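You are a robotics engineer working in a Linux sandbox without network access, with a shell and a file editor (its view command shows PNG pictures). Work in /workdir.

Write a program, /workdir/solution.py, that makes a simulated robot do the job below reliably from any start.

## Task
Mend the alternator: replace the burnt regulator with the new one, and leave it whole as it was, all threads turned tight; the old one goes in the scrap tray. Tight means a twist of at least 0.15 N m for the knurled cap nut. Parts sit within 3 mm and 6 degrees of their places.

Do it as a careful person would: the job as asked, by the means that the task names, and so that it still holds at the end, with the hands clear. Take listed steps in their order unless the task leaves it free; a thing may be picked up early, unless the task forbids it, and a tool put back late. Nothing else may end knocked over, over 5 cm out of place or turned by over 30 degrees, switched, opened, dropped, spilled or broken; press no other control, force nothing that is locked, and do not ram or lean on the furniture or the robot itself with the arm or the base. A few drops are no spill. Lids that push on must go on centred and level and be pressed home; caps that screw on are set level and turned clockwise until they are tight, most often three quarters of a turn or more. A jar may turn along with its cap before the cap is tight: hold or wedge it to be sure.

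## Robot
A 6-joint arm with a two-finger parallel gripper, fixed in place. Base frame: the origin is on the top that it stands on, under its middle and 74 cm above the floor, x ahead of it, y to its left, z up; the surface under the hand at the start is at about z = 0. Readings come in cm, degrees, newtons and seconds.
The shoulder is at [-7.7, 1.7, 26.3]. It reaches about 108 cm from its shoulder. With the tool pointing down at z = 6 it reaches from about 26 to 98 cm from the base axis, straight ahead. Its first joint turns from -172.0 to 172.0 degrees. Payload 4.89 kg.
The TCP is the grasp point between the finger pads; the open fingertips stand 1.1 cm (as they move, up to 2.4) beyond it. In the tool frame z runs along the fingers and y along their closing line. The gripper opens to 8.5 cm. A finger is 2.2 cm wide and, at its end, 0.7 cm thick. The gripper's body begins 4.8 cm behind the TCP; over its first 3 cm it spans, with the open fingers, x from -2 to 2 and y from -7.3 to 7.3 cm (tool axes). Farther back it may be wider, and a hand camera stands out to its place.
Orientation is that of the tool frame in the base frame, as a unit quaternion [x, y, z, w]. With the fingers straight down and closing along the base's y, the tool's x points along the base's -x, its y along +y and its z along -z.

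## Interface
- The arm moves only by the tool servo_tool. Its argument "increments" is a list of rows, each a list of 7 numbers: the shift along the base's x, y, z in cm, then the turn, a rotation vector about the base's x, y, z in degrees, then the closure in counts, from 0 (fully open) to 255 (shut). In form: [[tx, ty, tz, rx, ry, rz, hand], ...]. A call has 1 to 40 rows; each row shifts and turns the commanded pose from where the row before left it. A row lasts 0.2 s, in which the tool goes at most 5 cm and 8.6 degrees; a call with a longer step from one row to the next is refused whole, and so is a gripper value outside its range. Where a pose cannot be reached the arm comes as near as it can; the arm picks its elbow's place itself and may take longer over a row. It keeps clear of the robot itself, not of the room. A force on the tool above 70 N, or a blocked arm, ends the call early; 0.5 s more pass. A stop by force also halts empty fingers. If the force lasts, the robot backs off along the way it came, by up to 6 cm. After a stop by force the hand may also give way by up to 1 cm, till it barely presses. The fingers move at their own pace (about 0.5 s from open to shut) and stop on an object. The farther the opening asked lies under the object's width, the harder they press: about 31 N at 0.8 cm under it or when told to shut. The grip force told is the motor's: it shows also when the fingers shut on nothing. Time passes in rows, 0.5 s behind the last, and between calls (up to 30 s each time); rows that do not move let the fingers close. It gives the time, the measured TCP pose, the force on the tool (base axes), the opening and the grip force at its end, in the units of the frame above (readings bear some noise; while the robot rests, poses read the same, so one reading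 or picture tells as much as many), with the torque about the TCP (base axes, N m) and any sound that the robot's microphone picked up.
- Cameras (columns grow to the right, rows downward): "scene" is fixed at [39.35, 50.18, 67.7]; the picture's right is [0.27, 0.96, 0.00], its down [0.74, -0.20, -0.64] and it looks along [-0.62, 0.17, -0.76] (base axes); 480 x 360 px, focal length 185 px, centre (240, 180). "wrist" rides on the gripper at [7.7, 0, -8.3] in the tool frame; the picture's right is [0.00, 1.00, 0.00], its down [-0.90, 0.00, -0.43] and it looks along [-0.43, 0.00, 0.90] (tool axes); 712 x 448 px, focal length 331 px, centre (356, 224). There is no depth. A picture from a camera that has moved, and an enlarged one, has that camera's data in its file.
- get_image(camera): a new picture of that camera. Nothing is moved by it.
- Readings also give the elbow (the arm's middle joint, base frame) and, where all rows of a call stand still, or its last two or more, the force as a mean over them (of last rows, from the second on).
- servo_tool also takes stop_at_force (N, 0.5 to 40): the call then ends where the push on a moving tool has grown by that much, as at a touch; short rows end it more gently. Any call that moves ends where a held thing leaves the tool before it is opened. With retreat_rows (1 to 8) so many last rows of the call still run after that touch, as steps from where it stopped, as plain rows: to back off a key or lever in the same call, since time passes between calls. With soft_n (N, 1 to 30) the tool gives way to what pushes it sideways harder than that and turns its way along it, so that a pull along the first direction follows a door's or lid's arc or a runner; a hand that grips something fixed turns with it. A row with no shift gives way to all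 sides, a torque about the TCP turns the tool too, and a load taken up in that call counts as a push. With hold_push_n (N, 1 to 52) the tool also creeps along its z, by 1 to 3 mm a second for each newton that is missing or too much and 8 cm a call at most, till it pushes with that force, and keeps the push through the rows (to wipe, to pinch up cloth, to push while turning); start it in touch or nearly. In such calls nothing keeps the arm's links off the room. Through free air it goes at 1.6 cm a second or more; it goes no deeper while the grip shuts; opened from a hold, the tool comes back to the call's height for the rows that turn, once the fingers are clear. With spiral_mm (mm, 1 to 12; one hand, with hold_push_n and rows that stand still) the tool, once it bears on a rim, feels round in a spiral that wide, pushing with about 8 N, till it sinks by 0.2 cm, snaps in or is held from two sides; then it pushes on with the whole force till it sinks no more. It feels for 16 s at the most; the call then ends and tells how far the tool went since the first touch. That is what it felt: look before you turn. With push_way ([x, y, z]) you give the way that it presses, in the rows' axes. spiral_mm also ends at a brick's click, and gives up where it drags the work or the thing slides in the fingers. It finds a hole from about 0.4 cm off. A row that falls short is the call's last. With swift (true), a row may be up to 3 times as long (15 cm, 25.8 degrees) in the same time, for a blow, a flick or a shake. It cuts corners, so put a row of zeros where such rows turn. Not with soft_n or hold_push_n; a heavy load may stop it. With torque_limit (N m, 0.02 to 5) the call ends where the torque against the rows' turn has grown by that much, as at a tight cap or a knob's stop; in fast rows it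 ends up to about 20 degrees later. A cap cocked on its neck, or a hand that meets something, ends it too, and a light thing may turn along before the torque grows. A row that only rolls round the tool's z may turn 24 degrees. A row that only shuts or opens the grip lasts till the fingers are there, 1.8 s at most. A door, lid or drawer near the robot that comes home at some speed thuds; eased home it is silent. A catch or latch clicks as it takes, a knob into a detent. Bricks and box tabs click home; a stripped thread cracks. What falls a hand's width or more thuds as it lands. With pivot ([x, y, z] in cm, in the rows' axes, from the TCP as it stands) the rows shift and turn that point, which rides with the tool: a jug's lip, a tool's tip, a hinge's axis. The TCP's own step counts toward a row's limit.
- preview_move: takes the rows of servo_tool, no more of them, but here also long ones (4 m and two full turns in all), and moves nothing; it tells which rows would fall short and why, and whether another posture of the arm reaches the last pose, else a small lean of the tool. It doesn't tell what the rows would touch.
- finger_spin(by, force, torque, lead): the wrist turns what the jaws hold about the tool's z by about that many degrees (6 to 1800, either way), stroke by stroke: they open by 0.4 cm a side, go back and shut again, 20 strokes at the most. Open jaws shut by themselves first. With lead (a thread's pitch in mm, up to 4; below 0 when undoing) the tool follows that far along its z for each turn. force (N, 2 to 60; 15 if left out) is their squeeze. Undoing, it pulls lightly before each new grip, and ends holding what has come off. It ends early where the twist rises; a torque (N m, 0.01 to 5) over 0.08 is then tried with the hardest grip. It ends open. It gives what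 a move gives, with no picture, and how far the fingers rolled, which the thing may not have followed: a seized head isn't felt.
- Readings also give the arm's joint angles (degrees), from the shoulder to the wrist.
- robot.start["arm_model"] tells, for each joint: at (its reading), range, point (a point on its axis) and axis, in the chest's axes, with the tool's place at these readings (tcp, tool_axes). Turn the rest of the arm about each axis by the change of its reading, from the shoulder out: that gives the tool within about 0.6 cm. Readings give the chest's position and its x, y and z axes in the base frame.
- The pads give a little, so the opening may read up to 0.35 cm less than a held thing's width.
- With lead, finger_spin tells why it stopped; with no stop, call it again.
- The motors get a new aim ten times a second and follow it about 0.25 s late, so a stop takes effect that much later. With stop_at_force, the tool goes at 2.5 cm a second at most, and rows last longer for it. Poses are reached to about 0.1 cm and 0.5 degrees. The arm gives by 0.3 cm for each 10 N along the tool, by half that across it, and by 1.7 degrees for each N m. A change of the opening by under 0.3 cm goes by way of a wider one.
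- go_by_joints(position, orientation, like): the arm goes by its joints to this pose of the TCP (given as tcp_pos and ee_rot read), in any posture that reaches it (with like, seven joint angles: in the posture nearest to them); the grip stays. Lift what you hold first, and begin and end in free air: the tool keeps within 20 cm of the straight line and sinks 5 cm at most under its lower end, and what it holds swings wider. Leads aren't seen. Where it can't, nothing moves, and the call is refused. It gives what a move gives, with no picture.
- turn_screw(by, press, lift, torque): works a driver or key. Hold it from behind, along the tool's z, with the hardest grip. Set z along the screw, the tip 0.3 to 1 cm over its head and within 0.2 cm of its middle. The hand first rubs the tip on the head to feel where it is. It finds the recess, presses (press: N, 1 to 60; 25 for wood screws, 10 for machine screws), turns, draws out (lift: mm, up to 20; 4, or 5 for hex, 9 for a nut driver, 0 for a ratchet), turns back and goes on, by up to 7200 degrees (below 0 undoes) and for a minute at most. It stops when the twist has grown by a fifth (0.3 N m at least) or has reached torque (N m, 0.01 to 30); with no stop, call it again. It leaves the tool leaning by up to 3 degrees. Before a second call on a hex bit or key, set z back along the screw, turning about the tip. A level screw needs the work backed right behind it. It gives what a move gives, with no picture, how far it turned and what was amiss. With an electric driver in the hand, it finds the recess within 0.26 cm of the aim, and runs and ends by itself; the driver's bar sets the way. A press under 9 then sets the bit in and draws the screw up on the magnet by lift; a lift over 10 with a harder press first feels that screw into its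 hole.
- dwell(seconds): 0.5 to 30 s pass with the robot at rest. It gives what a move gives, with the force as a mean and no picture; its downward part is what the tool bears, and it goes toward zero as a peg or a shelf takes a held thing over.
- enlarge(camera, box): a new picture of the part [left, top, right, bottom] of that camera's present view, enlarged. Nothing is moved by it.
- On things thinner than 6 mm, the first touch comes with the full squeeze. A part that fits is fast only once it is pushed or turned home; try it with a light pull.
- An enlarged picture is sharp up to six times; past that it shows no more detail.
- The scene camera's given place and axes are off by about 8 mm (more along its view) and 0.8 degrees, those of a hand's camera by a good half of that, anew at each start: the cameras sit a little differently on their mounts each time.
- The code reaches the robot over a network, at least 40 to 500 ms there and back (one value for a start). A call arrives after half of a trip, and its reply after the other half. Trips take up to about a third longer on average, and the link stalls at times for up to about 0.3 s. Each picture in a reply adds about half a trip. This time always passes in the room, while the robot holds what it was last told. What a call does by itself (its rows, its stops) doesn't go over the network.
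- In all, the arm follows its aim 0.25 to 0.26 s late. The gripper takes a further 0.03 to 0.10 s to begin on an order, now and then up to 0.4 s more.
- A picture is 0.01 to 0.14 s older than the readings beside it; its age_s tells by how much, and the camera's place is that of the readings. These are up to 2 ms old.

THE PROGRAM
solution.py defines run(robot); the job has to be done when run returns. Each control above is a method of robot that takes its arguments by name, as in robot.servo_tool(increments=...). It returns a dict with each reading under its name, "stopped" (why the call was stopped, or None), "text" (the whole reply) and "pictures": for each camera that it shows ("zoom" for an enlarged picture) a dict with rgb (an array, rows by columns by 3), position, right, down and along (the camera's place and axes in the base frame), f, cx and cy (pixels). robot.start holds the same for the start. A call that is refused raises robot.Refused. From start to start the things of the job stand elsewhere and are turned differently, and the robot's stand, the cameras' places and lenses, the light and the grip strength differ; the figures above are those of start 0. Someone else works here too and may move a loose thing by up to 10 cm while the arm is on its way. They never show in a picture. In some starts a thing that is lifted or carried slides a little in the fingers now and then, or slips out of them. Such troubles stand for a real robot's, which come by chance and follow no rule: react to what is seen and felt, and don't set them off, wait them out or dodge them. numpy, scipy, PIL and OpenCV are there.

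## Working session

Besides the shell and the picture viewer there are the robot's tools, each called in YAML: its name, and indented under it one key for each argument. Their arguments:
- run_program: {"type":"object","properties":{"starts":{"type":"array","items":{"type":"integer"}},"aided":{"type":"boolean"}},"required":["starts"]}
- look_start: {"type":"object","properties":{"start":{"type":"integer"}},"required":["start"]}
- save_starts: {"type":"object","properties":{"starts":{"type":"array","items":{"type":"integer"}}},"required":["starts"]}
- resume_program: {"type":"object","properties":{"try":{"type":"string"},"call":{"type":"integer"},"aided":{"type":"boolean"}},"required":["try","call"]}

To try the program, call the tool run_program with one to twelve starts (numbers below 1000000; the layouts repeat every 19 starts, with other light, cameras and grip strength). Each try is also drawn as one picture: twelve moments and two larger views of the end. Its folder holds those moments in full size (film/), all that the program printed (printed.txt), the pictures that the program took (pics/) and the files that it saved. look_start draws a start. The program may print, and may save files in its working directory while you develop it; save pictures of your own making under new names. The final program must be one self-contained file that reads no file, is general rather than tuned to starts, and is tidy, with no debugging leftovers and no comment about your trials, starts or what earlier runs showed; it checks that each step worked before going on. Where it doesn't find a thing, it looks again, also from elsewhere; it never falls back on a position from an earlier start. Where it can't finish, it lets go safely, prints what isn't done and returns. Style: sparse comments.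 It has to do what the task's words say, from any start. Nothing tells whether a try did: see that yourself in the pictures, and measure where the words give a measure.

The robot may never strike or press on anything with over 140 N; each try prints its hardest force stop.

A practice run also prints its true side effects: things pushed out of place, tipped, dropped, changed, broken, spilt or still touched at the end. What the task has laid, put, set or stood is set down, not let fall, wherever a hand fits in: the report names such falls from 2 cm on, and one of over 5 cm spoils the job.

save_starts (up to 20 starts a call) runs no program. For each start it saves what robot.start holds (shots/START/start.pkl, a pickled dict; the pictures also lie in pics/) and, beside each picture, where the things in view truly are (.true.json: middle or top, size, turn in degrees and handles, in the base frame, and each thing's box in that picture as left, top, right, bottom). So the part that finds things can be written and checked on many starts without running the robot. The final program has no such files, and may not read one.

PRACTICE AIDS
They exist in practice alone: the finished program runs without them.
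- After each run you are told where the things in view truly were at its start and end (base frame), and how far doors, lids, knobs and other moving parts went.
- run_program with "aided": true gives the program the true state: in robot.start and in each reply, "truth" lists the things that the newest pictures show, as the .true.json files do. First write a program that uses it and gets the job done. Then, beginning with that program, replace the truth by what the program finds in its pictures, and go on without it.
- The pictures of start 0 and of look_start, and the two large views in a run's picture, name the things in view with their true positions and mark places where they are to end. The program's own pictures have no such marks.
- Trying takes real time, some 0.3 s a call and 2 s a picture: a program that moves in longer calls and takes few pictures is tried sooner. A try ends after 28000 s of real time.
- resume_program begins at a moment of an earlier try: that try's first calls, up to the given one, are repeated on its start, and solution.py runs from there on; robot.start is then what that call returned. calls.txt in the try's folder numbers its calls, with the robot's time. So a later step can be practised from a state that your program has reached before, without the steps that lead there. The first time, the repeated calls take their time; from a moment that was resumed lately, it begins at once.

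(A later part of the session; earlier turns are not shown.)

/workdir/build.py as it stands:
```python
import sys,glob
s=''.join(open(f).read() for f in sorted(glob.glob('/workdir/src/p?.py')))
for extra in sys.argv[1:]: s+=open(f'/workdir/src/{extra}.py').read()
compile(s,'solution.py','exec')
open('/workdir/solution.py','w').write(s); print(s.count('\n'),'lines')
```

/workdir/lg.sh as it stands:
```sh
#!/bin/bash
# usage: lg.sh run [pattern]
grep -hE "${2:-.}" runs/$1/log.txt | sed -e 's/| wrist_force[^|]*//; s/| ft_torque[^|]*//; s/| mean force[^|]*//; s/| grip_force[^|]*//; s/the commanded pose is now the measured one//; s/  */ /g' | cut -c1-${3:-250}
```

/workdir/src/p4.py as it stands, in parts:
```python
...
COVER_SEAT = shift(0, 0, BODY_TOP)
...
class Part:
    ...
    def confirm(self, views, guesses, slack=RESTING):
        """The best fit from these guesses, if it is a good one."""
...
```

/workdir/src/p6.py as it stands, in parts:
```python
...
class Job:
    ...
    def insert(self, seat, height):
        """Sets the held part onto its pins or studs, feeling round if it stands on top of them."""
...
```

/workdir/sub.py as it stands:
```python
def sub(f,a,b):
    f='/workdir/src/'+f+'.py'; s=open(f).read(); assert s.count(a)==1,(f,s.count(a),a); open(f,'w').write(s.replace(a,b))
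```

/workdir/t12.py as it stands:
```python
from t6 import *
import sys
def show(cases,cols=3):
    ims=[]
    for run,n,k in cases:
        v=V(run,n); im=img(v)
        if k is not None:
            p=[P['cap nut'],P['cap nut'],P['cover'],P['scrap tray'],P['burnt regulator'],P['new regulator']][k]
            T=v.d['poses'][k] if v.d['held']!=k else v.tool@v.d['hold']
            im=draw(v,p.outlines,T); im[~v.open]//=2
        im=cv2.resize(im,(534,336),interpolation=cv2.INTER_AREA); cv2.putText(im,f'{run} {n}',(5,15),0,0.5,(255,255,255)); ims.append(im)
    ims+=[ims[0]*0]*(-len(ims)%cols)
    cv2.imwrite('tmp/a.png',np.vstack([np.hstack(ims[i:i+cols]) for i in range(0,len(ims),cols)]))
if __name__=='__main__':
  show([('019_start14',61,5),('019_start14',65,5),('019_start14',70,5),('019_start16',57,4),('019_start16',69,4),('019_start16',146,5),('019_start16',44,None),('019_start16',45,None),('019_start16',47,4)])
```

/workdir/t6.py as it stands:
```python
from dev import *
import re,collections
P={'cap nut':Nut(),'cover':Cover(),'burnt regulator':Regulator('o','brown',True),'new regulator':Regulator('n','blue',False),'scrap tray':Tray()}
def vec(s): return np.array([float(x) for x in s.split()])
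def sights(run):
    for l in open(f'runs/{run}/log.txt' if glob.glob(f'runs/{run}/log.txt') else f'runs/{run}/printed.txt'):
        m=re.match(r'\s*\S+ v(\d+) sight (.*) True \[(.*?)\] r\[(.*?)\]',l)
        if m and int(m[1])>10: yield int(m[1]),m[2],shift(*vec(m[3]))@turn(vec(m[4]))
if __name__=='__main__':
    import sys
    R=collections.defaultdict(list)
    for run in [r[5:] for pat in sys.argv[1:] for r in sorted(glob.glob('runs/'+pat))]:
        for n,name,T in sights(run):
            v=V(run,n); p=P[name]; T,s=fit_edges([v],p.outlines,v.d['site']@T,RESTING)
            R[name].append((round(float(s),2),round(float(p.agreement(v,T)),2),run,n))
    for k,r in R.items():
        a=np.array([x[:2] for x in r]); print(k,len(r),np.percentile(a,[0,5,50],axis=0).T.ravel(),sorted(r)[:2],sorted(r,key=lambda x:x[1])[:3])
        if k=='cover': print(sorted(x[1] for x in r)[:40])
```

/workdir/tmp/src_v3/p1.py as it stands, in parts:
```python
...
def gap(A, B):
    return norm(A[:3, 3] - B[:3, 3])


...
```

```bash
cd /workdir; for s in 14 15 16; do echo == $s; ./lg.sh 022_start$s 'cover|INJ' 210 | head -44; done; echo == 17; ./lg.sh 022_start17 'nut|INJ' 200 | sed -n '8,60p'
```

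```text
== 14
 227.2 INJECTED DROP cap nut tool at [ -4.5 -11.1 21.4]
 514.2 INJECTED DROP cap nut tool at [14.9 -5.3 14.6]
 579.8 v33 sight cover True [-0. -0.01 11. ] r[ 0. 0. -0.8] [0.89] T[ 0.02 -0.01 13.7 ] y0 t0
 585.3 v34 sight cover True [ 0.01 -0.02 11. ] r[ 0. 0. -0.5] [0.87] T[ 0.02 -0.01 13.7 ] y0 t0
 591.2 v35 hold cover [-0.04 0.01 -0.06] r[ 0.1 -0. 0.3] w 2.4 [0.79] at [ 0.02 -0.02 11.02] r[-0. 0. -0.5] T[ 0.02 -0.01 13.7 ] y0 t0
 596.2 INJECTED DROP cover tool at [ 0.8 2. 23.3]
 607.4 v36 sight cover False [ 0.65 -1.14 11. ] r[ 0. 0. -0.5] [0.22] T[ 0.02 -0.11 13.7 ] y0 t0
 607.4 v37 sight cover False [ 0.65 -1.14 11. ] r[ 0. 0. -0.5] [0.27] T[ 0.02 -0.11 13.7 ] y0 t0
 621.6 v41 examine cover [ 0.5 -0.2 14.1] False [ 0.65 -1.14 11. ] r[ 0. 0. -0.5] c [ 0.65 -1.14 12.55] [0.22, 0.2, 0.19, 0.21, 0.19] T[ 0.02 -0.11 13.7 ] y0 t0
 628.5 v42 sight cover False [ 0.65 -1.14 11. ] r[ 0. 0. -0.5] [0.26] T[ 0.02 -0.11 13.7 ] y0 t0
 628.5 v43 sight cover False [ 0.65 -1.14 11. ] r[ 0. 0. -0.5] [0.27, 0.42, 0.47] T[ 0.02 -0.11 13.7 ] y0 t0
 651.0 v47 examine cover [20.3 8.9 3.1] False [ 0.65 -1.14 11. ] r[ 0. 0. -0.5] c [ 0.65 -1.14 12.55] [0.0, 0.14, 0.16, 0.15, 0.16] T[ 0.02 -0.11 13.7 ] y0 t0
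 661.1 v48 sight cover False [ 0.65 -1.14 11. ] r[ 0. 0. -0.5] [0.28] T[ 0.02 -0.11 13.7 ] y0 t0
 661.1 v49 sight cover False [ 0.65 -1.14 11. ] r[ 0. 0. -0.5] [0.28, 0.35, 0.35] T[ 0.02 -0.11 13.7 ] y0 t0
 668.1 v51 sight cover False [ 0.65 -1.14 11. ] r[ 0. 0. -0.5] [0.29] T[ 0.02 -0.11 13.7 ] y0 t0
 668.1 v52 sight cover False [ 0.65 -1.14 11. ] r[ 0. 0. -0.5] [0.28] T[ 0.02 -0.11 13.7 ] y0 t0
 673.5 v54 sight cover False [ 0.65 -1.14 11. ] r[ 0. 0. -0.5] [0.36] T[ 0.02 -0.11 13.7 ] y0 t0
 673.5 v55 sight cover False [ 0.65 -1.14 11. ] r[ 0. 0. -0.5] [0.37, 0.26, 0.28, 0.17, 0.23] T[ 0.02 -0.11 13.7 ] y0 t0
 680.5 v57 sight cover False [ 0.65 -1.14 11. ] r[ 0. 0. -0.5] [0.26] T[ 0.02 -0.11 13.7 ] y0 t0
 680.5 v58 sight cover False [ 0.65 -1.14 11. ] r[ 0. 0. -0.5] [0.9] T[ 0.02 -0.11 13.7 ] y0 t0
 685.9 v60 sight cover False [ 0.65 -1.14 11. ] r[ 0. 0. -0.5] [0.22] T[ 0.02 -0.11 13.7 ] y0 t0
 685.9 v61 sight cover False [ 0.65 -1.14 11. ] r[ 0. 0. -0.5] [0.22, 0.21, 0.23] T[ 0.02 -0.11 13.7 ] y0 t0
 709.3 v65 examine cover [23.4 8.9 3.1] False [ 0.65 -1.14 11. ] r[ 0. 0. -0.5] c [ 0.65 -1.14 12.55] [0.0, 0.14, 0.25, 0.24, 0.18] T[ 0.02 -0.11 13.7 ] y0 t0
 715.3 v66 sight cover False [ 0.65 -1.14 11. ] r[ 0. 0. -0.5] [0.29, 0.39, 0.34] T[ 0.02 -0.11 13.7 ] y0 t0
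 715.3 v67 sight cover True [ 0.1 -0.06 11. ] r[ 0. 0. -8.6] [0.74, 0.36, 0.39, 0.27, 0.25] T[ 0.02 -0.11 13.7 ] y0 t0
 730.9 v70 examine cover [ 0.1 0.8 14.1] True [ 0.03 -0.12 11.02] r[ 0. -0. -0.3] c [ 0.03 -0.12 12.57] [0.92, 0.19, 0.21, 0.19, 0.22] T[ 0.02 -0.11 13.7 ] y0 t0
 738.1 v71 sight cover True [ 0.02 -0.11 11.02] r[ 0. -0. 0.5] [0.98] T[ 0.02 -0.11 13.7 ] y0 t0
 743.1 v72 hold cover [-0.06 0.01 -0.02] r[-0. -0.3 0.6] w 2.39 [0.85] at [ 0.03 -0.08 11.02] r[ 0.3 -0.4 -0.1] T[ 0.02 -0.11 13.7 ] y0 t0
 748.3 INJECTED DROP cover tool at [ 2.7 -2. 23.2]
 760.3 v73 sight cover False [ 2.84 -4.99 11. ] r[0. 0. 0.5] [0.19, 0.25, 0.21] T[ 6.92 0.2 10.5 ] y90 t60
 760.3 v74 sight cover False [ 2.84 -4.99 11. ] r[0. 0. 0.5] [0.18, 0.25, 0.27, 0.36, 0.42] T[ 6.92 0.2 10.5 ] y90 t60
 774.6 v78 examine cover [ 2.7 -4.1 14.1] False [ 2.84 -4.99 11. ] r[0. 0. 0.5] c [ 2.84 -4.99 12.55] [0.16, 0.31, 0.32, 0.29, 0.28] T[ 6.92 0.2 10.5 ] y90 t60
 793.0 v81 examine cover [8. 4.6 3.1] False [ 2.84 -4.99 11. ] r[0. 0. 0.5] c [ 2.84 -4.99 12.55] [0.15, 0.24, 0.25, 0.25, 0.27] T[ 6.92 0.2 10.5 ] y90 t60
 811.7 v84 examine cover [20. 8.7 3.1] False [ 2.84 -4.99 11. ] r[0. 0. 0.5] c [ 2.84 -4.99 12.55] [0.0, 0.17, 0.14, 0.1, 0.16] T[ 6.92 0.2 10.5 ] y90 t60
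 818.9 v85 sight cover False [ 2.84 -4.99 11. ] r[0. 0. 0.5] [0.2, 0.26, 0.25] T[ 6.92 0.2 10.5 ] y90 t60
 818.9 v86 sight cover False [ 2.84 -4.99 11. ] r[0. 0. 0.5] [0.17, 0.3, 0.27, 0.39, 0.38] T[ 6.92 0.2 10.5 ] y90 t60
 837.7 v90 examine cover [4.1 5.5 3.1] False [ 2.84 -4.99 11. ] r[0. 0. 0.5] c [ 2.84 -4.99 12.55] [0.16, 0.12, 0.13, 0.12, 0.1] T[ 6.92 0.2 10.5 ] y90 t60
 843.8 v91 sight cover False [ 2.84 -4.99 11. ] r[0. 0. 0.5] [0.17] T[ 6.92 0.2 10.5 ] y90 t60
 843.8 v92 sight cover False [ 2.84 -4.99 11. ] r[0. 0. 0.5] [0.2, 0.3, 0.26] T[ 6.92 0.2 10.5 ] y90 t60
 849.1 v94 sight cover False [ 2.84 -4.99 11. ] r[0. 0. 0.5] [0.13] T[ 6.92 0.2 10.5 ] y90 t60
 849.1 v95 sight cover False [ 2.84 -4.99 11. ] r[0. 0. 0.5] [0.17, 0.22, 0.23, 0.37, 0.31] T[ 6.92 0.2 10.5 ] y90 t60
 855.6 v97 sight cover False [ 2.84 -4.99 11. ] r[0. 0. 0.5] [0.44] T[ 6.92 0.2 10.5 ] y90 t60
 855.6 v98 sight cover False [ 2.84 -4.99 11. ] r[0. 0. 0.5] [0.34, 0.31, 0.37] T[ 6.92 0.2 10.5 ] y90 t60
 861.0 v100 sight cover False [ 2.84 -4.99 11. ] r[0. 0. 0.5] [0.22] T[ 6.92 0.2 10.5 ] y90 t60
== 15
 224.3 INJECTED DROP cap nut tool at [-4.3 -8.2 21.8]
 492.2 INJECTED DROP cap nut tool at [ 5.7 -10.8 21.6]
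 608.1 v38 sight cover True [ 0.02 -0.09 11. ] r[ 0. 0. -0.] [0.93] T[ 0.01 -0.09 13.7 ] y0 t0
 613.5 v39 sight cover True [ 0.03 -0.08 11. ] r[0. 0. 0.1] [0.94] T[ 0.01 -0.09 13.7 ] y0 t0
 619.1 v40 hold cover [0.03 0.02 0.09] r[ 0.3 -0.1 0.3] w 2.4 [0.99] at [-0.01 -0.03 11.02] r[-0.1 -0.1 -0.1] T[ 0.01 0.01 13.7 ] y0 t0
 623.7 INJECTED DROP cover tool at [ 0.3 5.8 23.3]
 633.9 v41 sight cover False [ 0.48 2.79 11. ] r[0. 0. 4.2] [0.17] T[ 0.41 1.51 14.8 ] y-11 t11
 633.9 v42 sight cover False [ 0.48 2.79 11. ] r[0. 0. 4.2] [0.15] T[ 0.41 1.51 14.8 ] y-11 t11
 648.7 v46 examine cover [ 0.2 3.7 14.1] True [ 0.33 0.98 12.2 ] r[-11.5 1. -11.1] c [ 0.39 1.28 13.72] [0.21, 0.92, 0.92, 0.77, 0.61] T[ 0.41 1.51 14.8 ] y-11 t11
 655.1 v47 sight cover True [ 0.33 0.97 12.2 ] r[-11.5 1. -11.1] [1.0] T[ 0.41 1.51 14.8 ] y-11 t11
 661.3 v48 hold cover [0.05 0.01 0.07] r[0.1 0.1 0.1] w 2.39 [0.99] at [ 0.27 0.96 12.24] r[-11.8 1. -10.9] T[ 0.41 1.51 14.8 ] y-10 t12
 671.6 v49 hold cover [0.05 0.01 0.07] r[ 0. 0.1 -0. ] w 2.39 [0.99, 1.0] at [-0.04 19.91 3.62] r[-0.4 -0.1 0.2] T[-0.01 19.91 6.3 ] y1 t1
 682.6 v50 sight cover True [ 0.07 20.1 0. ] r[0. 0. 0.7] [0.99] T[ 0.09 20.11 2.7 ] y1 t0
 682.6 PRINT done: taking off the cover
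 702.6 INJECTED DROP burnt regulator tool at [13.3 1.5 19.6]
 869.6 INJECTED DROP new regulator tool at [ 12.5 -10.9 17.7]
 913.6 INJECTED DROP new regulator tool at [ 1.4 -3.5 17.8]
1061.0 v104 sight cover True [ 0.05 20.06 0. ] r[0. 0. 0.5] [0.89] T[ 0.09 20.11 2.7 ] y1 t0
1066.5 v105 sight cover True [ 0.05 20.1 0. ] r[0. 0. 0.8] [0.95] T[ 0.09 20.11 2.7 ] y1 t0
1072.7 v106 hold cover [-0.01 0.01 0.03] r[-0.1 -0. 0.1] w 2.42 [0.83] at [ 0.08 20.09 0.01] r[ 0. -0.1 0.9] T[ 0.09 20.11 2.7 ] y1 t0
1078.6 INJECTED DROP cover tool at [ 0.8 10.2 23.2]
1092.7 v107 sight cover False [0.95 7.27 0. ] r[0. 0. 0.4] [0.08] T[ 2.28 34.61 2. ] y2 t163
1092.7 v108 sight cover False [0.95 7.27 0. ] r[0. 0. 0.4] [0.1, 0.34, 0.32] T[ 2.28 34.61 2. ] y2 t163
1107.7 v112 examine cover [0.8 8.2 3.1] False [0.95 7.27 0. ] r[0. 0. 0.4] c [0.95 7.27 1.55] [0.09, 0.14, 0.11, 0.1, 0.07] T[ 2.28 34.61 2. ] y2 t163
1126.0 v115 examine cover [17. 4.9 3.1] False [0.95 7.27 0. ] r[0. 0. 0.4] c [0.95 7.27 1.55] [0.14, 0.25, 0.16, 0.16, 0.17] T[ 2.28 34.61 2. ] y2 t163
1138.5 v116 sight cover False [0.95 7.27 0. ] r[0. 0. 0.4] [0.07] T[ 2.28 34.61 2. ] y2 t163
1138.5 v117 sight cover False [0.95 7.27 0. ] r[0. 0. 0.4] [0.17, 0.03, 0.04, 0.37, 0.39, 0.01, 0.01] T[ 2.28 34.61 2. ] y2 t163
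1156.8 v121 examine cover [ 3.4 35.1 3.1] False [0.95 7.27 0. ] r[0. 0. 0.4] c [0.95 7.27 1.55] [0.0, 0.14, 0.14, 0.1, 0.09] T[ 2.28 34.61 2. ] y2 t163
1163.4 v122 sight cover False [0.95 7.27 0. ] r[0. 0. 0.4] [0.05] T[ 2.28 34.61 2. ] y2 t163
1163.4 v123 sight cover False [0.95 7.27 0. ] r[0. 0. 0.4] [0.13, 0.11, 0.08, 0.1, 0.09, 0.36, 0.35, 0.0] T[ 2.28 34.61 2. ] y2 t163
1167.7 v125 sight cover False [0.95 7.27 0. ] r[0. 0. 0.4] [0.04] T[ 2.28 34.61 2. ] y2 t163
1167.7 v126 sight cover False [0.95 7.27 0. ] r[0. 0. 0.4] [0.11, 0.45, 0.45, 0.44, 0.36] T[ 2.28 34.61 2. ] y2 t163
1172.2 v128 sight cover False [0.95 7.27 0. ] r[0. 0. 0.4] [0.09] T[ 2.28 34.61 2. ] y2 t163
1172.2 v129 sight cover False [0.95 7.27 0. ] r[0. 0. 0.4] [0.15, 0.38, 0.3, 0.16, 0.15] T[ 2.28 34.61 2. ] y2 t163
1175.4 v131 sight cover False [0.95 7.27 0. ] r[0. 0. 0.4] [0.12] T[ 2.28 34.61 2. ] y2 t163
1175.4 v132 sight cover False [0.95 7.27 0. ] r[0. 0. 0.4] [0.15, 0.32, 0.32] T[ 2.28 34.61 2. ] y2 t163
1181.4 v134 sight cover False [0.95 7.27 0. ] r[0. 0. 0.4] [0.07] T[ 2.28 34.61 2. ] y2 t163
1181.4 v135 sight cover False [0.95 7.27 0. ] r[0. 0. 0.4] [0.13, 0.2, 0.24] T[ 2.28 34.61 2. ] y2 t163
1184.8 v137 sight cover False [0.95 7.27 0. ] r[0. 0. 0.4] [0.02] T[ 2.28 34.61 2. ] y2 t163
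1184.8 v138 sight cover False [0.95 7.27 0. ] r[0. 0. 0.4] [0.08, 0.11, 0.1, 0.28, 0.28] T[ 2.28 34.61 2. ] y2 t163
1199.9 v142 examine cover [19.8 3. 3.1] False [0.95 7.27 0. ] r[0. 0. 0.4] c [0.95 7.27 1.55] [0.21, 0.12, 0.17, 0.18, 0.17] T[ 2.28 34.61 2. ] y2 t163
1208.0 v143 sight cover False [0.95 7.27 0. ] r[0. 0. 0.4] [0.29] T[ 2.28 34.61 2. ] y2 t163
1208.0 v144 sight cover False [0.95 7.27 0. ] r[0. 0. 0.4] [0.26, 0.44, 0.41] T[ 2.28 34.61 2. ] y2 t163
1214.8 v146 sight cover False [0.95 7.27 0. ] r[0. 0. 0.4] [0.13] T[ 2.28 34.61 2. ] y2 t163
== 16
 242.2 INJECTED DROP cap nut tool at [-15.7 2.8 21.4]
 532.3 INJECTED DROP cap nut tool at [ 5.3 -13.7 21.3]
 607.9 v39 sight cover True [ 0.05 0.01 11. ] r[0. 0. 0.8] [0.84] T[ 0.01 -0.02 13.7 ] y0 t0
 613.3 v40 sight cover True [ 0.02 -0.02 11. ] r[0. 0. 0.3] [0.9] T[ 0.01 -0.02 13.7 ] y0 t0
 618.2 v41 hold cover [ 0.05 -0.02 0.05] r[-0. 0.2 -0. ] w 2.4 [0.75] at [-0.02 -0.13 10.99] r[0.4 0.2 0.3] T[ 0.01 -0.12 13.7 ] y0 t0
 623.1 INJECTED DROP cover tool at [ -5.3 -11.4 23.3]
 637.2 v42 sight cover False [ -4.25 -14.42 0. ] r[ 0. 0. 21.7] [0.07] T[ 56.71 -128.26 -72. ] y-152 t164
 637.2 v43 sight cover False [ -4.25 -14.42 0. ] r[ 0. 0. 21.7] [0.07] T[ 56.71 -128.26 -72. ] y-152 t164
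 654.5 v47 examine cover [ -4.7 -13.7 3.1] False [ -4.25 -14.42 0. ] r[ 0. 0. 21.7] c [ -4.25 -14.42 1.55] [0.1, 0.25, 0.2, 0.25, 0.27] T[ 56.71 -128.26 -72. ] y-152 t164
 659.4 v48 sight cover False [ -4.25 -14.42 0. ] r[ 0. 0. 21.7] [0.06] T[ 56.71 -128.26 -72. ] y-152 t164
 659.4 v49 sight cover False [ -4.25 -14.42 0. ] r[ 0. 0. 21.7] [0.1, 0.37, 0.35] T[ 56.71 -128.26 -72. ] y-152 t164
 674.5 v53 examine cover [ 18. -16.5 3.1] False [ -4.25 -14.42 0. ] r[ 0. 0. 21.7] c [ -4.25 -14.42 1.55] [0.0, 0.21, 0.2, 0.21, 0.17] T[ 56.71 -128.26 -72. ] y-152 t164
 682.4 v54 sight cover False [ -4.25 -14.42 0. ] r[ 0. 0. 21.7] [0.02] T[ 56.71 -128.26 -72. ] y-152 t164
 682.4 v55 sight cover False [ -4.25 -14.42 0. ] r[ 0. 0. 21.7] [0.02, 0.35, 0.4, 0.2, 0.24] T[ 56.71 -128.26 -72. ] y-152 t164
 687.8 v57 sight cover False [ -4.25 -14.42 0. ] r[ 0. 0. 21.7] [0.0] T[ 56.71 -128.26 -72. ] y-152 t164
 687.8 v58 sight cover False [ -4.25 -14.42 0. ] r[ 0. 0. 21.7] [0.02, 0.34, 0.3] T[ 56.71 -128.26 -72. ] y-152 t164
 695.5 v60 sight cover False [ -4.25 -14.42 0. ] r[ 0. 0. 21.7] [0.06] T[ 56.71 -128.26 -72. ] y-152 t164
 695.5 v61 sight cover False [ -4.25 -14.42 0. ] r[ 0. 0. 21.7] [0.1, 0.4, 0.42] T[ 56.71 -128.26 -72. ] y-152 t164
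 699.6 v63 sight cover False [ -4.25 -14.42 0. ] r[ 0. 0. 21.7] [0.07] T[ 56.71 -128.26 -72. ] y-152 t164
 699.6 v64 sight cover False [ -4.25 -14.42 0. ] r[ 0. 0. 21.7] [0.07, 0.4, 0.38] T[ 56.71 -128.26 -72. ] y-152 t164
 705.0 v66 sight cover False [ -4.25 -14.42 0. ] r[ 0. 0. 21.7] [0.0] T[ 56.71 -128.26 -72. ] y-152 t164
 705.0 v67 sight cover False [ -4.25 -14.42 0. ] r[ 0. 0. 21.7] [0.02, 0.37, 0.36] T[ 56.71 -128.26 -72. ] y-152 t164
 710.6 v69 sight cover False [ -4.25 -14.42 0. ] r[ 0. 0. 21.7] [0.03] T[ 56.71 -128.26 -72. ] y-152 t164
 710.6 v70 sight cover False [ -4.25 -14.42 0. ] r[ 0. 0. 21.7] [0.03, 0.43, 0.34] T[ 56.71 -128.26 -72. ] y-152 t164
 716.8 v72 sight cover False [ -4.25 -14.42 0. ] r[ 0. 0. 21.7] [0.05] T[ 56.71 -128.26 -72. ] y-152 t164
 716.8 v73 sight cover False [ -4.25 -14.42 0. ] r[ 0. 0. 21.7] [0.04, 0.2, 0.16] T[ 56.71 -128.26 -72. ] y-152 t164
 735.6 v77 examine cover [ 15.6 -34.6 3.1] False [ -4.25 -14.42 0. ] r[ 0. 0. 21.7] c [ -4.25 -14.42 1.55] [0.0, 0.01, 0.01, 0.01, 0.04] T[ 56.71 -128.26 -72. ] y-152 t164
 741.1 v78 sight cover False [ -4.25 -14.42 0. ] r[ 0. 0. 21.7] [0.01] T[ 56.71 -128.26 -72. ] y-152 t164
 741.1 v79 sight cover False [ -4.25 -14.42 0. ] r[ 0. 0. 21.7] [0.04, 0.24, 0.28] T[ 56.71 -128.26 -72. ] y-152 t164
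 757.2 v83 examine cover [ 21.3 -16.1 3.1] False [ -4.25 -14.42 0. ] r[ 0. 0. 21.7] c [ -4.25 -14.42 1.55] [0.0, 0.28, 0.23, 0.28, 0.22] T[ 56.71 -128.26 -72. ] y-152 t164
 765.5 v84 sight cover False [ -4.25 -14.42 0. ] r[ 0. 0. 21.7] [0.03] T[ 56.71 -128.26 -72. ] y-152 t164
 765.5 v85 sight cover False [ -4.25 -14.42 0. ] r[ 0. 0. 21.7] [0.12, 0.38, 0.34, 0.04, 0.06] T[ 56.71 -128.26 -72. ] y-152 t164
 767.1 v86 examine cover [-16. -34.4 3.1] False [ -4.25 -14.42 0. ] r[ 0. 0. 21.7] c [ -4.25 -14.42 1.55] [] T[ 56.71 -128.26 -72. ] y-152 t164
 775.9 v87 sight cover False [ -4.25 -14.42 0. ] r[ 0. 0. 21.7] [0.1] T[ 56.71 -128.26 -72. ] y-152 t164
 775.9 v88 sight cover False [ -4.25 -14.42 0. ] r[ 0. 0. 21.7] [0.12] T[ 56.71 -128.26 -72. ] y-152 t164
 780.8 v90 sight cover False [ -4.25 -14.42 0. ] r[ 0. 0. 21.7] [0.08] T[ 56.71 -128.26 -72. ] y-152 t164
 780.8 v91 sight cover False [ -4.25 -14.42 0. ] r[ 0. 0. 21.7] [0.08, 0.19, 0.23, 0.25, 0.31] T[ 56.71 -128.26 -72. ] y-152 t164
 780.8 PRINT stopped: the cover is nowhere to be seen
not done: taking off the cover, putting the burnt regulator in the scrap tray, fitting the new regulator, fitting the cover, tightening the cap nuts, checking the scrap tray
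== 17
 250.9 v18 sight cap nut False [-8. -3.69 0. ] r[ 0. 0. 39.9] [0.24, 1.0, 0.92] T[ 4.21 0.01 14.9 ] y0 t0
 254.6 v20 sight cap nut False [-8. -3.69 0. ] r[ 0. 0. 39.9] [0.11] T[ 4.21 0.01 14.9 ] y0 t0
 254.6 v21 sight cap nut False [-8. -3.69 0. ] r[ 0. 0. 39.9] [0.0, 1.0] T[ 4.21 0.01 14.9 ] y0 t0
 259.7 v23 sight cap nut False [-8. -3.69 0. ] r[ 0. 0. 39.9] [0.1] T[ 4.21 0.01 14.9 ] y0 t0
 259.7 v24 sight cap nut True [-43.07 -4.26 -0. ] r[ -0. -0. -90.] [0.0, 1.0, 1.0] T[-42.99 -4.18 0.8 ] y54 t0
 261.7 v24 examine cap nut [-43.1 -4.3 0.8] False [-43.07 -4.26 -0. ] r[ -0. -0. -90.] c [-43.07 -4.26 0.8 ] [] T[-42.99 -4.18 0.8 ] y54 t0
 269.8 v25 sight cap nut True [-42.99 -4.19 -0. ] r[ -0. -0. -90.] [0.96] T[-42.99 -4.18 0.8 ] y54 t0
 275.5 v26 hold cap nut [-0.01 -0.01 0.03] r[-0.1 0.1 0.1] w 2.17 [0.9] at [-42.99 -4.19 -0. ] r[ 0. -0. -90.] T[-42.99 -4.18 0.8 ] y54 t0
 283.3 v27 hold cap nut [-0.02 -0.02 0.03] r[-0.1 0.1 0.1] w 2.17 [0.99, 0.99] at [-21.44 -17.96 3.46] r[ 0.1 0.1 -59.9] T[-21.39 -17.98 4.3 ] y84 t0
 295.7 v28 sight cap nut True [-21.38 -18.01 0. ] r[ 0. 0. -60.] [0.97] T[-21.39 -18.08 0.8 ] y84 t0
 302.0 v29 sight cap nut True [ 4.2 0. 14.12] r[ 0. 0. -0.] [1.0, 0.84, 0.84] T[ 4.21 0.01 14.9 ] y0 t0
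 307.3 v30 sight cap nut True [ 4.2 0. 14.16] r[ 0. 0. -0.] [1.0, 0.99, 0.99] T[ 4.21 0.01 14.9 ] y0 t0
 485.3 v31 hold cap nut [ 0.15 -0.01 -0.06] r[-0.1 -0. -0.1] w 2.19 [0.97] at [ 4.29 -0.08 15.32] r[ 0. 0.5 -169.3] T[ 4.21 0.01 16. ] y-178 t1
 487.8 INJECTED DROP cap nut tool at [ 1.4 -8. 21.5]
 506.3 v32 sight cap nut False [ 1.39 -8.12 0. ] r[ 0. 0. 156.1] [0.04] T[ 2.01 -4.19 1.4 ] y-135 t180
 506.3 v33 sight cap nut False [ 1.39 -8.12 0. ] r[ 0. 0. 156.1] [0.0] T[ 2.01 -4.19 1.4 ] y-135 t180
 511.5 v35 sight cap nut False [ 1.39 -8.12 0. ] r[ 0. 0. 156.1] [0.15] T[ 2.01 -4.19 1.4 ] y-135 t180
 511.5 v36 sight cap nut False [ 1.39 -8.12 0. ] r[ 0. 0. 156.1] [0.16] T[ 2.01 -4.19 1.4 ] y-135 t180
 532.6 v40 examine cap nut [ 2.5 -4.6 1.4] False [ 1.39 -8.12 0. ] r[ 0. 0. 156.1] c [ 1.39 -8.12 0.8 ] [0.06, 0.84, 0.8, 0.85, 0.8, 0.41, 0.5, 0.66] T[ 2.01 -4.19 1.4 ] y-135 t180
 537.2 v41 sight cap nut False [ 1.39 -8.12 0. ] r[ 0. 0. 156.1] [0.14] T[ 2.01 -4.19 1.4 ] y-135 t180
 537.2 v42 sight cap nut False [ 1.39 -8.12 0. ] r[ 0. 0. 156.1] [0.12, 0.44] T[ 2.01 -4.19 1.4 ] y-135 t180
 540.9 v44 sight cap nut False [ 1.39 -8.12 0. ] r[ 0. 0. 156.1] [0.09] T[ 2.01 -4.19 1.4 ] y-135 t180
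 540.9 v45 sight cap nut False [ 1.39 -8.12 0. ] r[ 0. 0. 156.1] [0.2] T[ 2.01 -4.19 1.4 ] y-135 t180
 545.4 v47 sight cap nut False [ 1.39 -8.12 0. ] r[ 0. 0. 156.1] [0.14, 0.95] T[ 2.01 -4.19 1.4 ] y-135 t180
 545.4 v48 sight cap nut False [ 1.39 -8.12 0. ] r[ 0. 0. 156.1] [0.24, 0.84, 0.44] T[ 2.01 -4.19 1.4 ] y-135 t180
 549.0 v50 sight cap nut False [ 1.39 -8.12 0. ] r[ 0. 0. 156.1] [0.18] T[ 2.01 -4.19 1.4 ] y-135 t180
 549.0 v51 sight cap nut False [ 1.39 -8.12 0. ] r[ 0. 0. 156.1] [0.08, 0.88] T[ 2.01 -4.19 1.4 ] y-135 t180
 553.6 v53 sight cap nut False [ 1.39 -8.12 0. ] r[ 0. 0. 156.1] [0.15, 1.0] T[ 2.01 -4.19 1.4 ] y-135 t180
 553.6 v54 sight cap nut False [ 1.39 -8.12 0. ] r[ 0. 0. 156.1] [0.2, 0.96, 0.48, 0.4] T[ 2.01 -4.19 1.4 ] y-135 t180
 561.0 v56 sight cap nut False [ 1.39 -8.12 0. ] r[ 0. 0. 156.1] [0.0] T[ 2.01 -4.19 1.4 ] y-135 t180
 561.0 v57 sight cap nut False [ 1.39 -8.12 0. ] r[ 0. 0. 156.1] [0.0, 0.36, 0.76] T[ 2.01 -4.19 1.4 ] y-135 t180
 564.5 v59 sight cap nut False [ 1.39 -8.12 0. ] r[ 0. 0. 156.1] [0.0] T[ 2.01 -4.19 1.4 ] y-135 t180
 564.5 v60 sight cap nut False [ 1.39 -8.12 0. ] r[ 0. 0. 156.1] [0.0, 0.32, 0.48] T[ 2.01 -4.19 1.4 ] y-135 t180
 570.7 v62 sight cap nut False [ 1.39 -8.12 0. ] r[ 0. 0. 156.1] [0.14, 0.58] T[ 2.01 -4.19 1.4 ] y-135 t180
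 570.7 v63 sight cap nut False [ 1.39 -8.12 0. ] r[ 0. 0. 156.1] [0.28, 0.96, 0.4] T[ 2.01 -4.19 1.4 ] y-135 t180
 575.1 v65 sight cap nut False [ 1.39 -8.12 0. ] r[ 0. 0. 156.1] [0.05, 1.0] T[ 2.01 -4.19 1.4 ] y-135 t180
 575.1 v66 sight cap nut False [ 1.39 -8.12 0. ] r[ 0. 0. 156.1] [0.04, 0.8] T[ 2.01 -4.19 1.4 ] y-135 t180
 581.0 v68 sight cap nut False [ 1.39 -8.12 0. ] r[ 0. 0. 156.1] [0.18] T[ 2.01 -4.19 1.4 ] y-135 t180
 581.0 v69 sight cap nut False [ 1.39 -8.12 0. ] r[ 0. 0. 156.1] [0.08, 0.64] T[ 2.01 -4.19 1.4 ] y-135 t180
 588.8 v71 sight cap nut False [ 1.39 -8.12 0. ] r[ 0. 0. 156.1] [0.06] T[ 2.01 -4.19 1.4 ] y-135 t180
 588.8 v72 sight cap nut False [ 1.39 -8.12 0. ] r[ 0. 0. 156.1] [0.12] T[ 2.01 -4.19 1.4 ] y-135 t180
 594.6 v74 sight cap nut False [ 1.39 -8.12 0. ] r[ 0. 0. 156.1] [0.0] T[ 2.01 -4.19 1.4 ] y-135 t180
 594.6 v75 sight cap nut False [ 1.39 -8.12 0. ] r[ 0. 0. 156.1] [0.2, 0.48] T[ 2.01 -4.19 1.4 ] y-135 t180
 598.4 v77 sight cap nut False [ 1.39 -8.12 0. ] r[ 0. 0. 156.1] [0.0] T[ 2.01 -4.19 1.4 ] y-135 t180
 598.4 v78 sight cap nut False [ 1.39 -8.12 0. ] r[ 0. 0. 156.1] [0.16] T[ 2.01 -4.19 1.4 ] y-135 t180
 598.4 PRINT stopped: the cap nut is nowhere to be seen
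not done: taking off the cap nuts, taking off the cover, putting the burnt regulator in the scrap tray, fitting the new regulator, fitting the cover, tightening the cap nuts, checking the scrap tray
```

View /workdir/runs/022_start14/film.png

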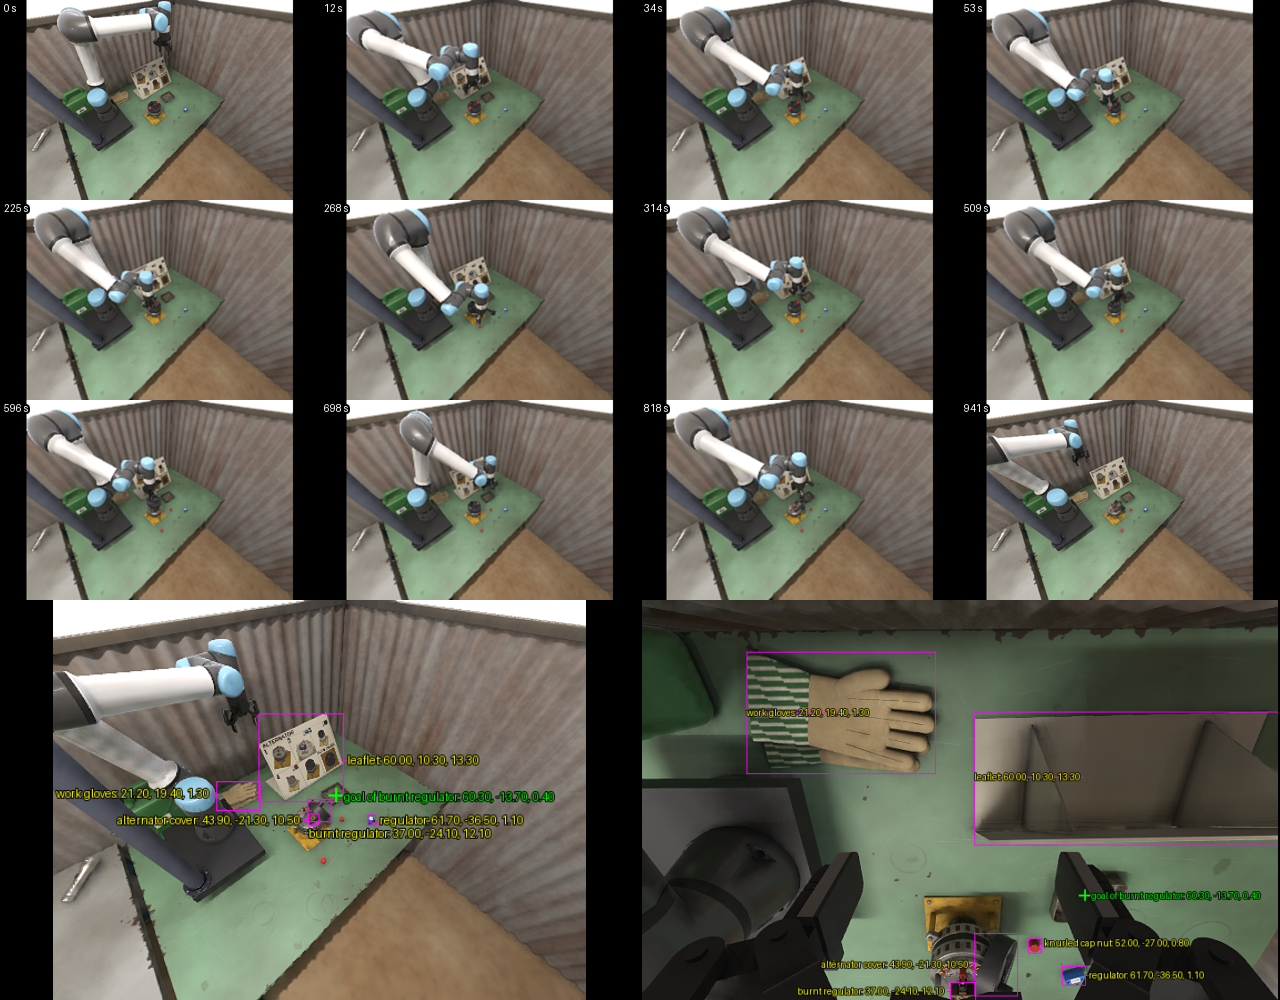

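```bash
cd /workdir && python3 - <<'E'
from t12 import *
show([(r,k,None) for r,n in (('022_start14',41),('022_start14',78),('022_start15',121),('022_start17',40)) for k in (n-2,n-1,n)])
E
```

```text
(no output)
```

View /workdir/tmp/a.png

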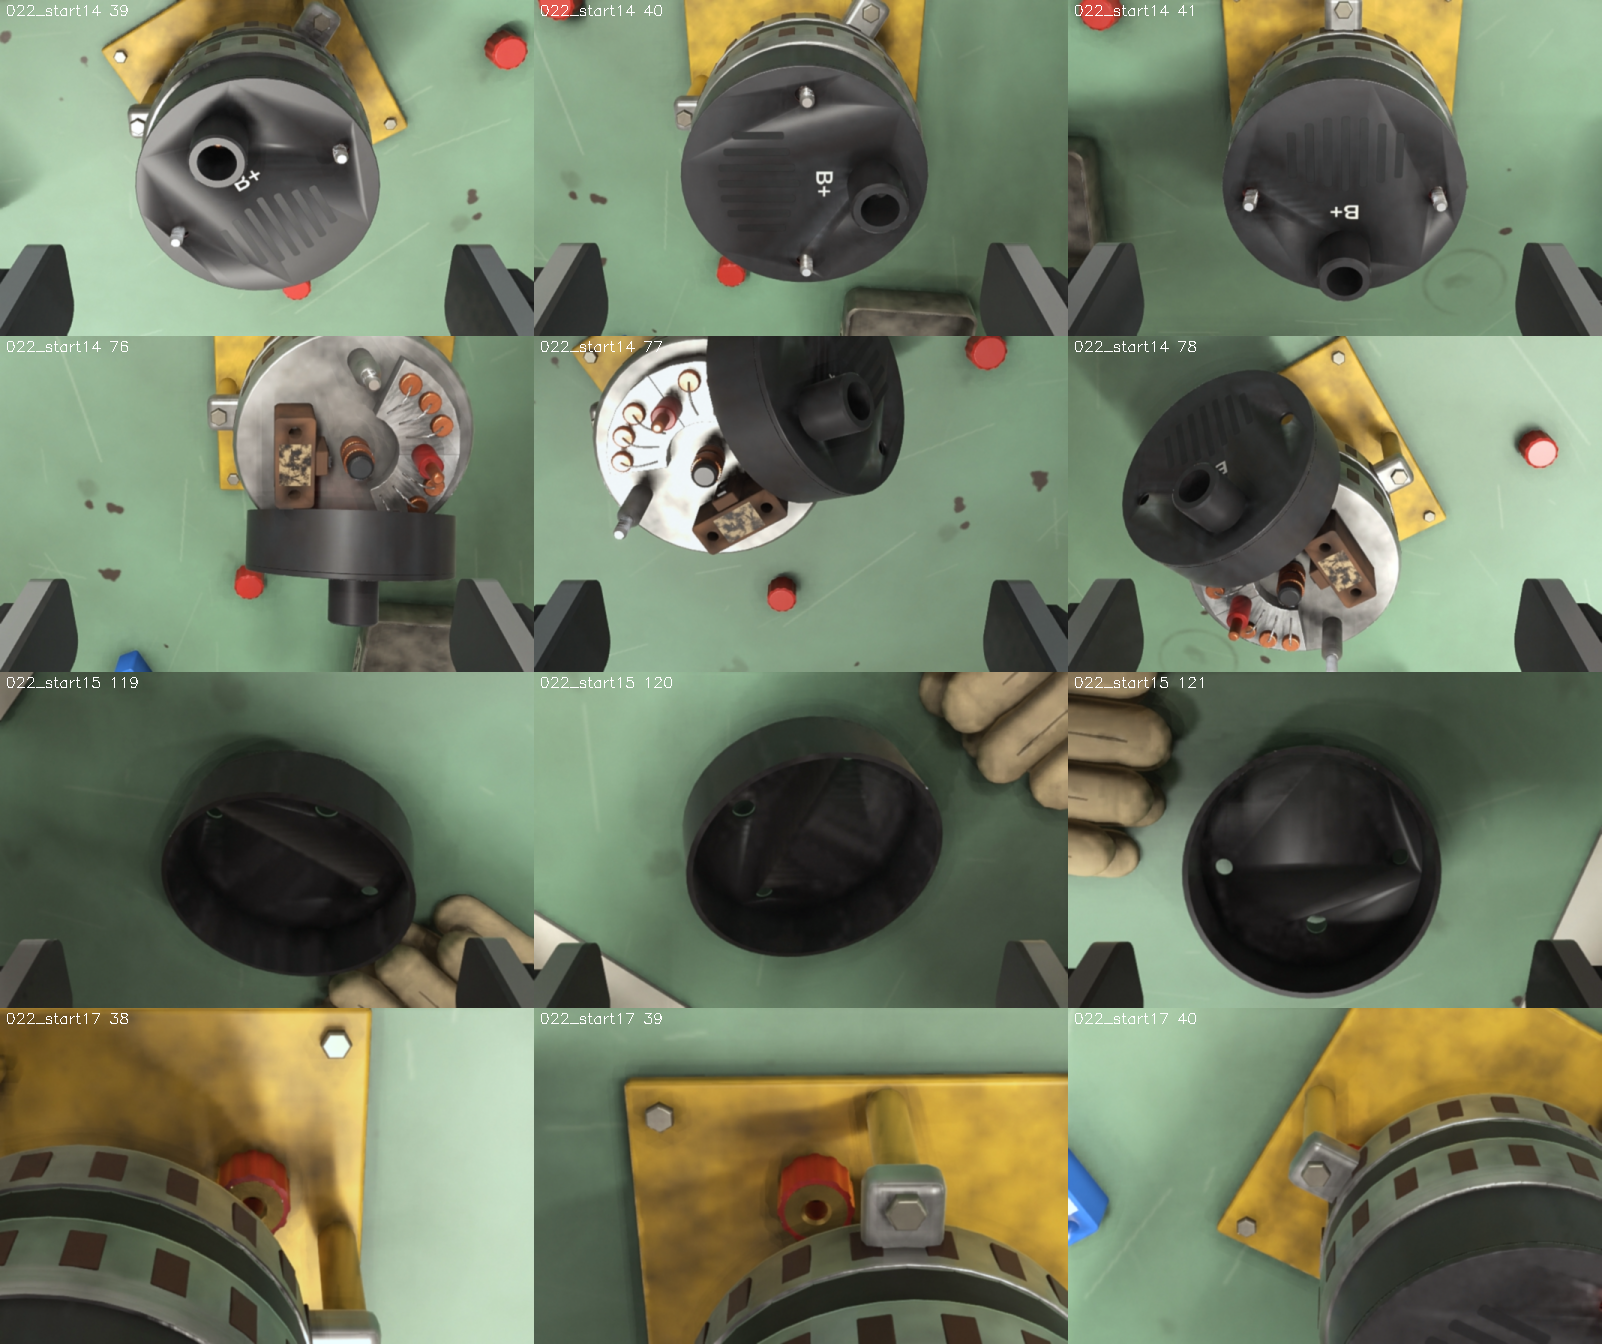

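```bash
cd /workdir && cat t7.py; grep -c "examine cover" runs/*/log.txt | grep -v ':0'; ls runs/015_start2 | head -20; cat src/x2.py
```

```text
from t6 import *
def space(point): return point + np.mgrid[-7:7:0.2, -7:7:0.2, -4:7:0.2].reshape(3, -1).T
p=P['cover']; ims=[]
for run in [r[5:] for r in sorted(glob.glob('runs/01[235]_*'))]:
    vs=[V(run,k) for k in (7,8,9)]; t0=time.time(); site=V(run,12).d['site']
    T=p.solve(vs,space(site[:3,3]+[2,1,14.]))
    print(run,None if T is None else ((inv(site)@T)[:3,3].round(2),rotvec_of(inv(site)@T).round(1)),round(time.time()-t0,1),
      [round(float(p.agreement(V(run,k),site@COVER_SEAT)),2) for k in range(3,11)],[round(float(p.agreement(V(run,k),site@turn(180*Z)@COVER_SEAT)),2) for k in range(3,11)])
for run in [r[5:] for r in sorted(glob.glob('runs/01[23]_*'))]:
    out=[]
    for n,name,T in sights(run):
        if name=='cover' and T[2,3]<3:
            v=V(run,n); f=p.sightings(v,None); t=[t for t in v.d['truth'] if t['name']=='alternator cover'][0]
            out.append([(round(float(norm(T[:2,3]-t['centre'][:2])),2),round(wrap(bearing(T[:,0])-t['yaw'])),round(float(p.agreement(v,T)),2)) for T in f])
    print(run,out)
runs/022_start14/log.txt:9
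runs/022_start15/log.txt:6
runs/022_start16/log.txt:5
bench.pkl
calls.txt
film
film.png
log.txt
pics
printed.txt
solution.py
v001.pkl
v002.pkl
v003.pkl
v004.pkl
v005.pkl
v006.pkl
v007.pkl
v008.pkl
v009.pkl
v010.pkl
v011.pkl
v012.pkl

def run(robot):
    rb=_Robot(robot); j=Job(rb); arm=j.arm
    j.find_things()
    def yaw(nut):
        D['truth']=robot.enlarge(camera='wrist',box=[236,170,476,370])['truth']; return (_true(nut) or ['y?'])[0].split('y')[1].split()[0]
    def curve(nut,sign,limits,rate=2,n=20):
        out=[]
        for L in limits:
            arm.grip(3.2); arm.move(arm.rolled(arm.aim,0)); arm.grip(0); q0=arm.reading['joint angles'][6]
            r=robot.servo_tool(increments=[[0,0,0,0,0,-sign*rate,255]]*n,torque_limit=L); arm.reading=r; arm.aim=moved_to(arm.pose,arm.aim[:3,3])
            out.append('L%.2f:%s rolled%.0f T%.2f yaw%s%s |'%(L,'stop' if r['stopped'] else 'free',r['joint angles'][6]-q0,r['ft_torque'][2],yaw(nut),r.get('heard') or ''))
            if not r['stopped']: break
        print(sign,*out)
    a,b=j.nuts
    j.locate(a); j.reach_for(a)
    curve(a,-1,(0.05,0.08,0.12,0.16,0.2,0.25,0.3,0.4,0.6),n=12)
    curve(a,1,(0.05,0.08,0.12,0.16,0.2,0.25,0.3,0.35,0.4,0.5,0.6))
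    curve(a,-1,(0.05,0.08,0.12,0.16,0.2,0.25,0.3,0.4,0.6),n=12)
    arm.grip(3.8); arm.move(raised(arm.aim,3))
    j.locate(b); j.reach_for(b)
    arm.spin(by=-90,force=40); print('undone',yaw(b))
    for t in (0.16,0.25,0.3,0.4,0.6):
        print(t,arm.spin(by=360,lead=1.0,force=40,torque=t),arm.reading['fingers rolled'],yaw(b),arm.reading.get('heard'))
    curve(b,-1,(0.05,0.08,0.12,0.16,0.2,0.25,0.3,0.4,0.6),n=12)
```

```bash
cd /workdir && cat > /tmp/e.py <<'E'
import sys; sys.path.insert(0,'/workdir')
from sub import sub
sub('p6','''        if T is None or gap(T, part.pose) > 0.3:
''','''        if T is None and part is self.cover:
            T = part.confirm([view], [self.site @ COVER_SEAT])
        if T is None or gap(T, part.pose) > 0.3:
''')
E
python3 /tmp/e.py; python3 build.py dbg
```

```text
1593 lines
```

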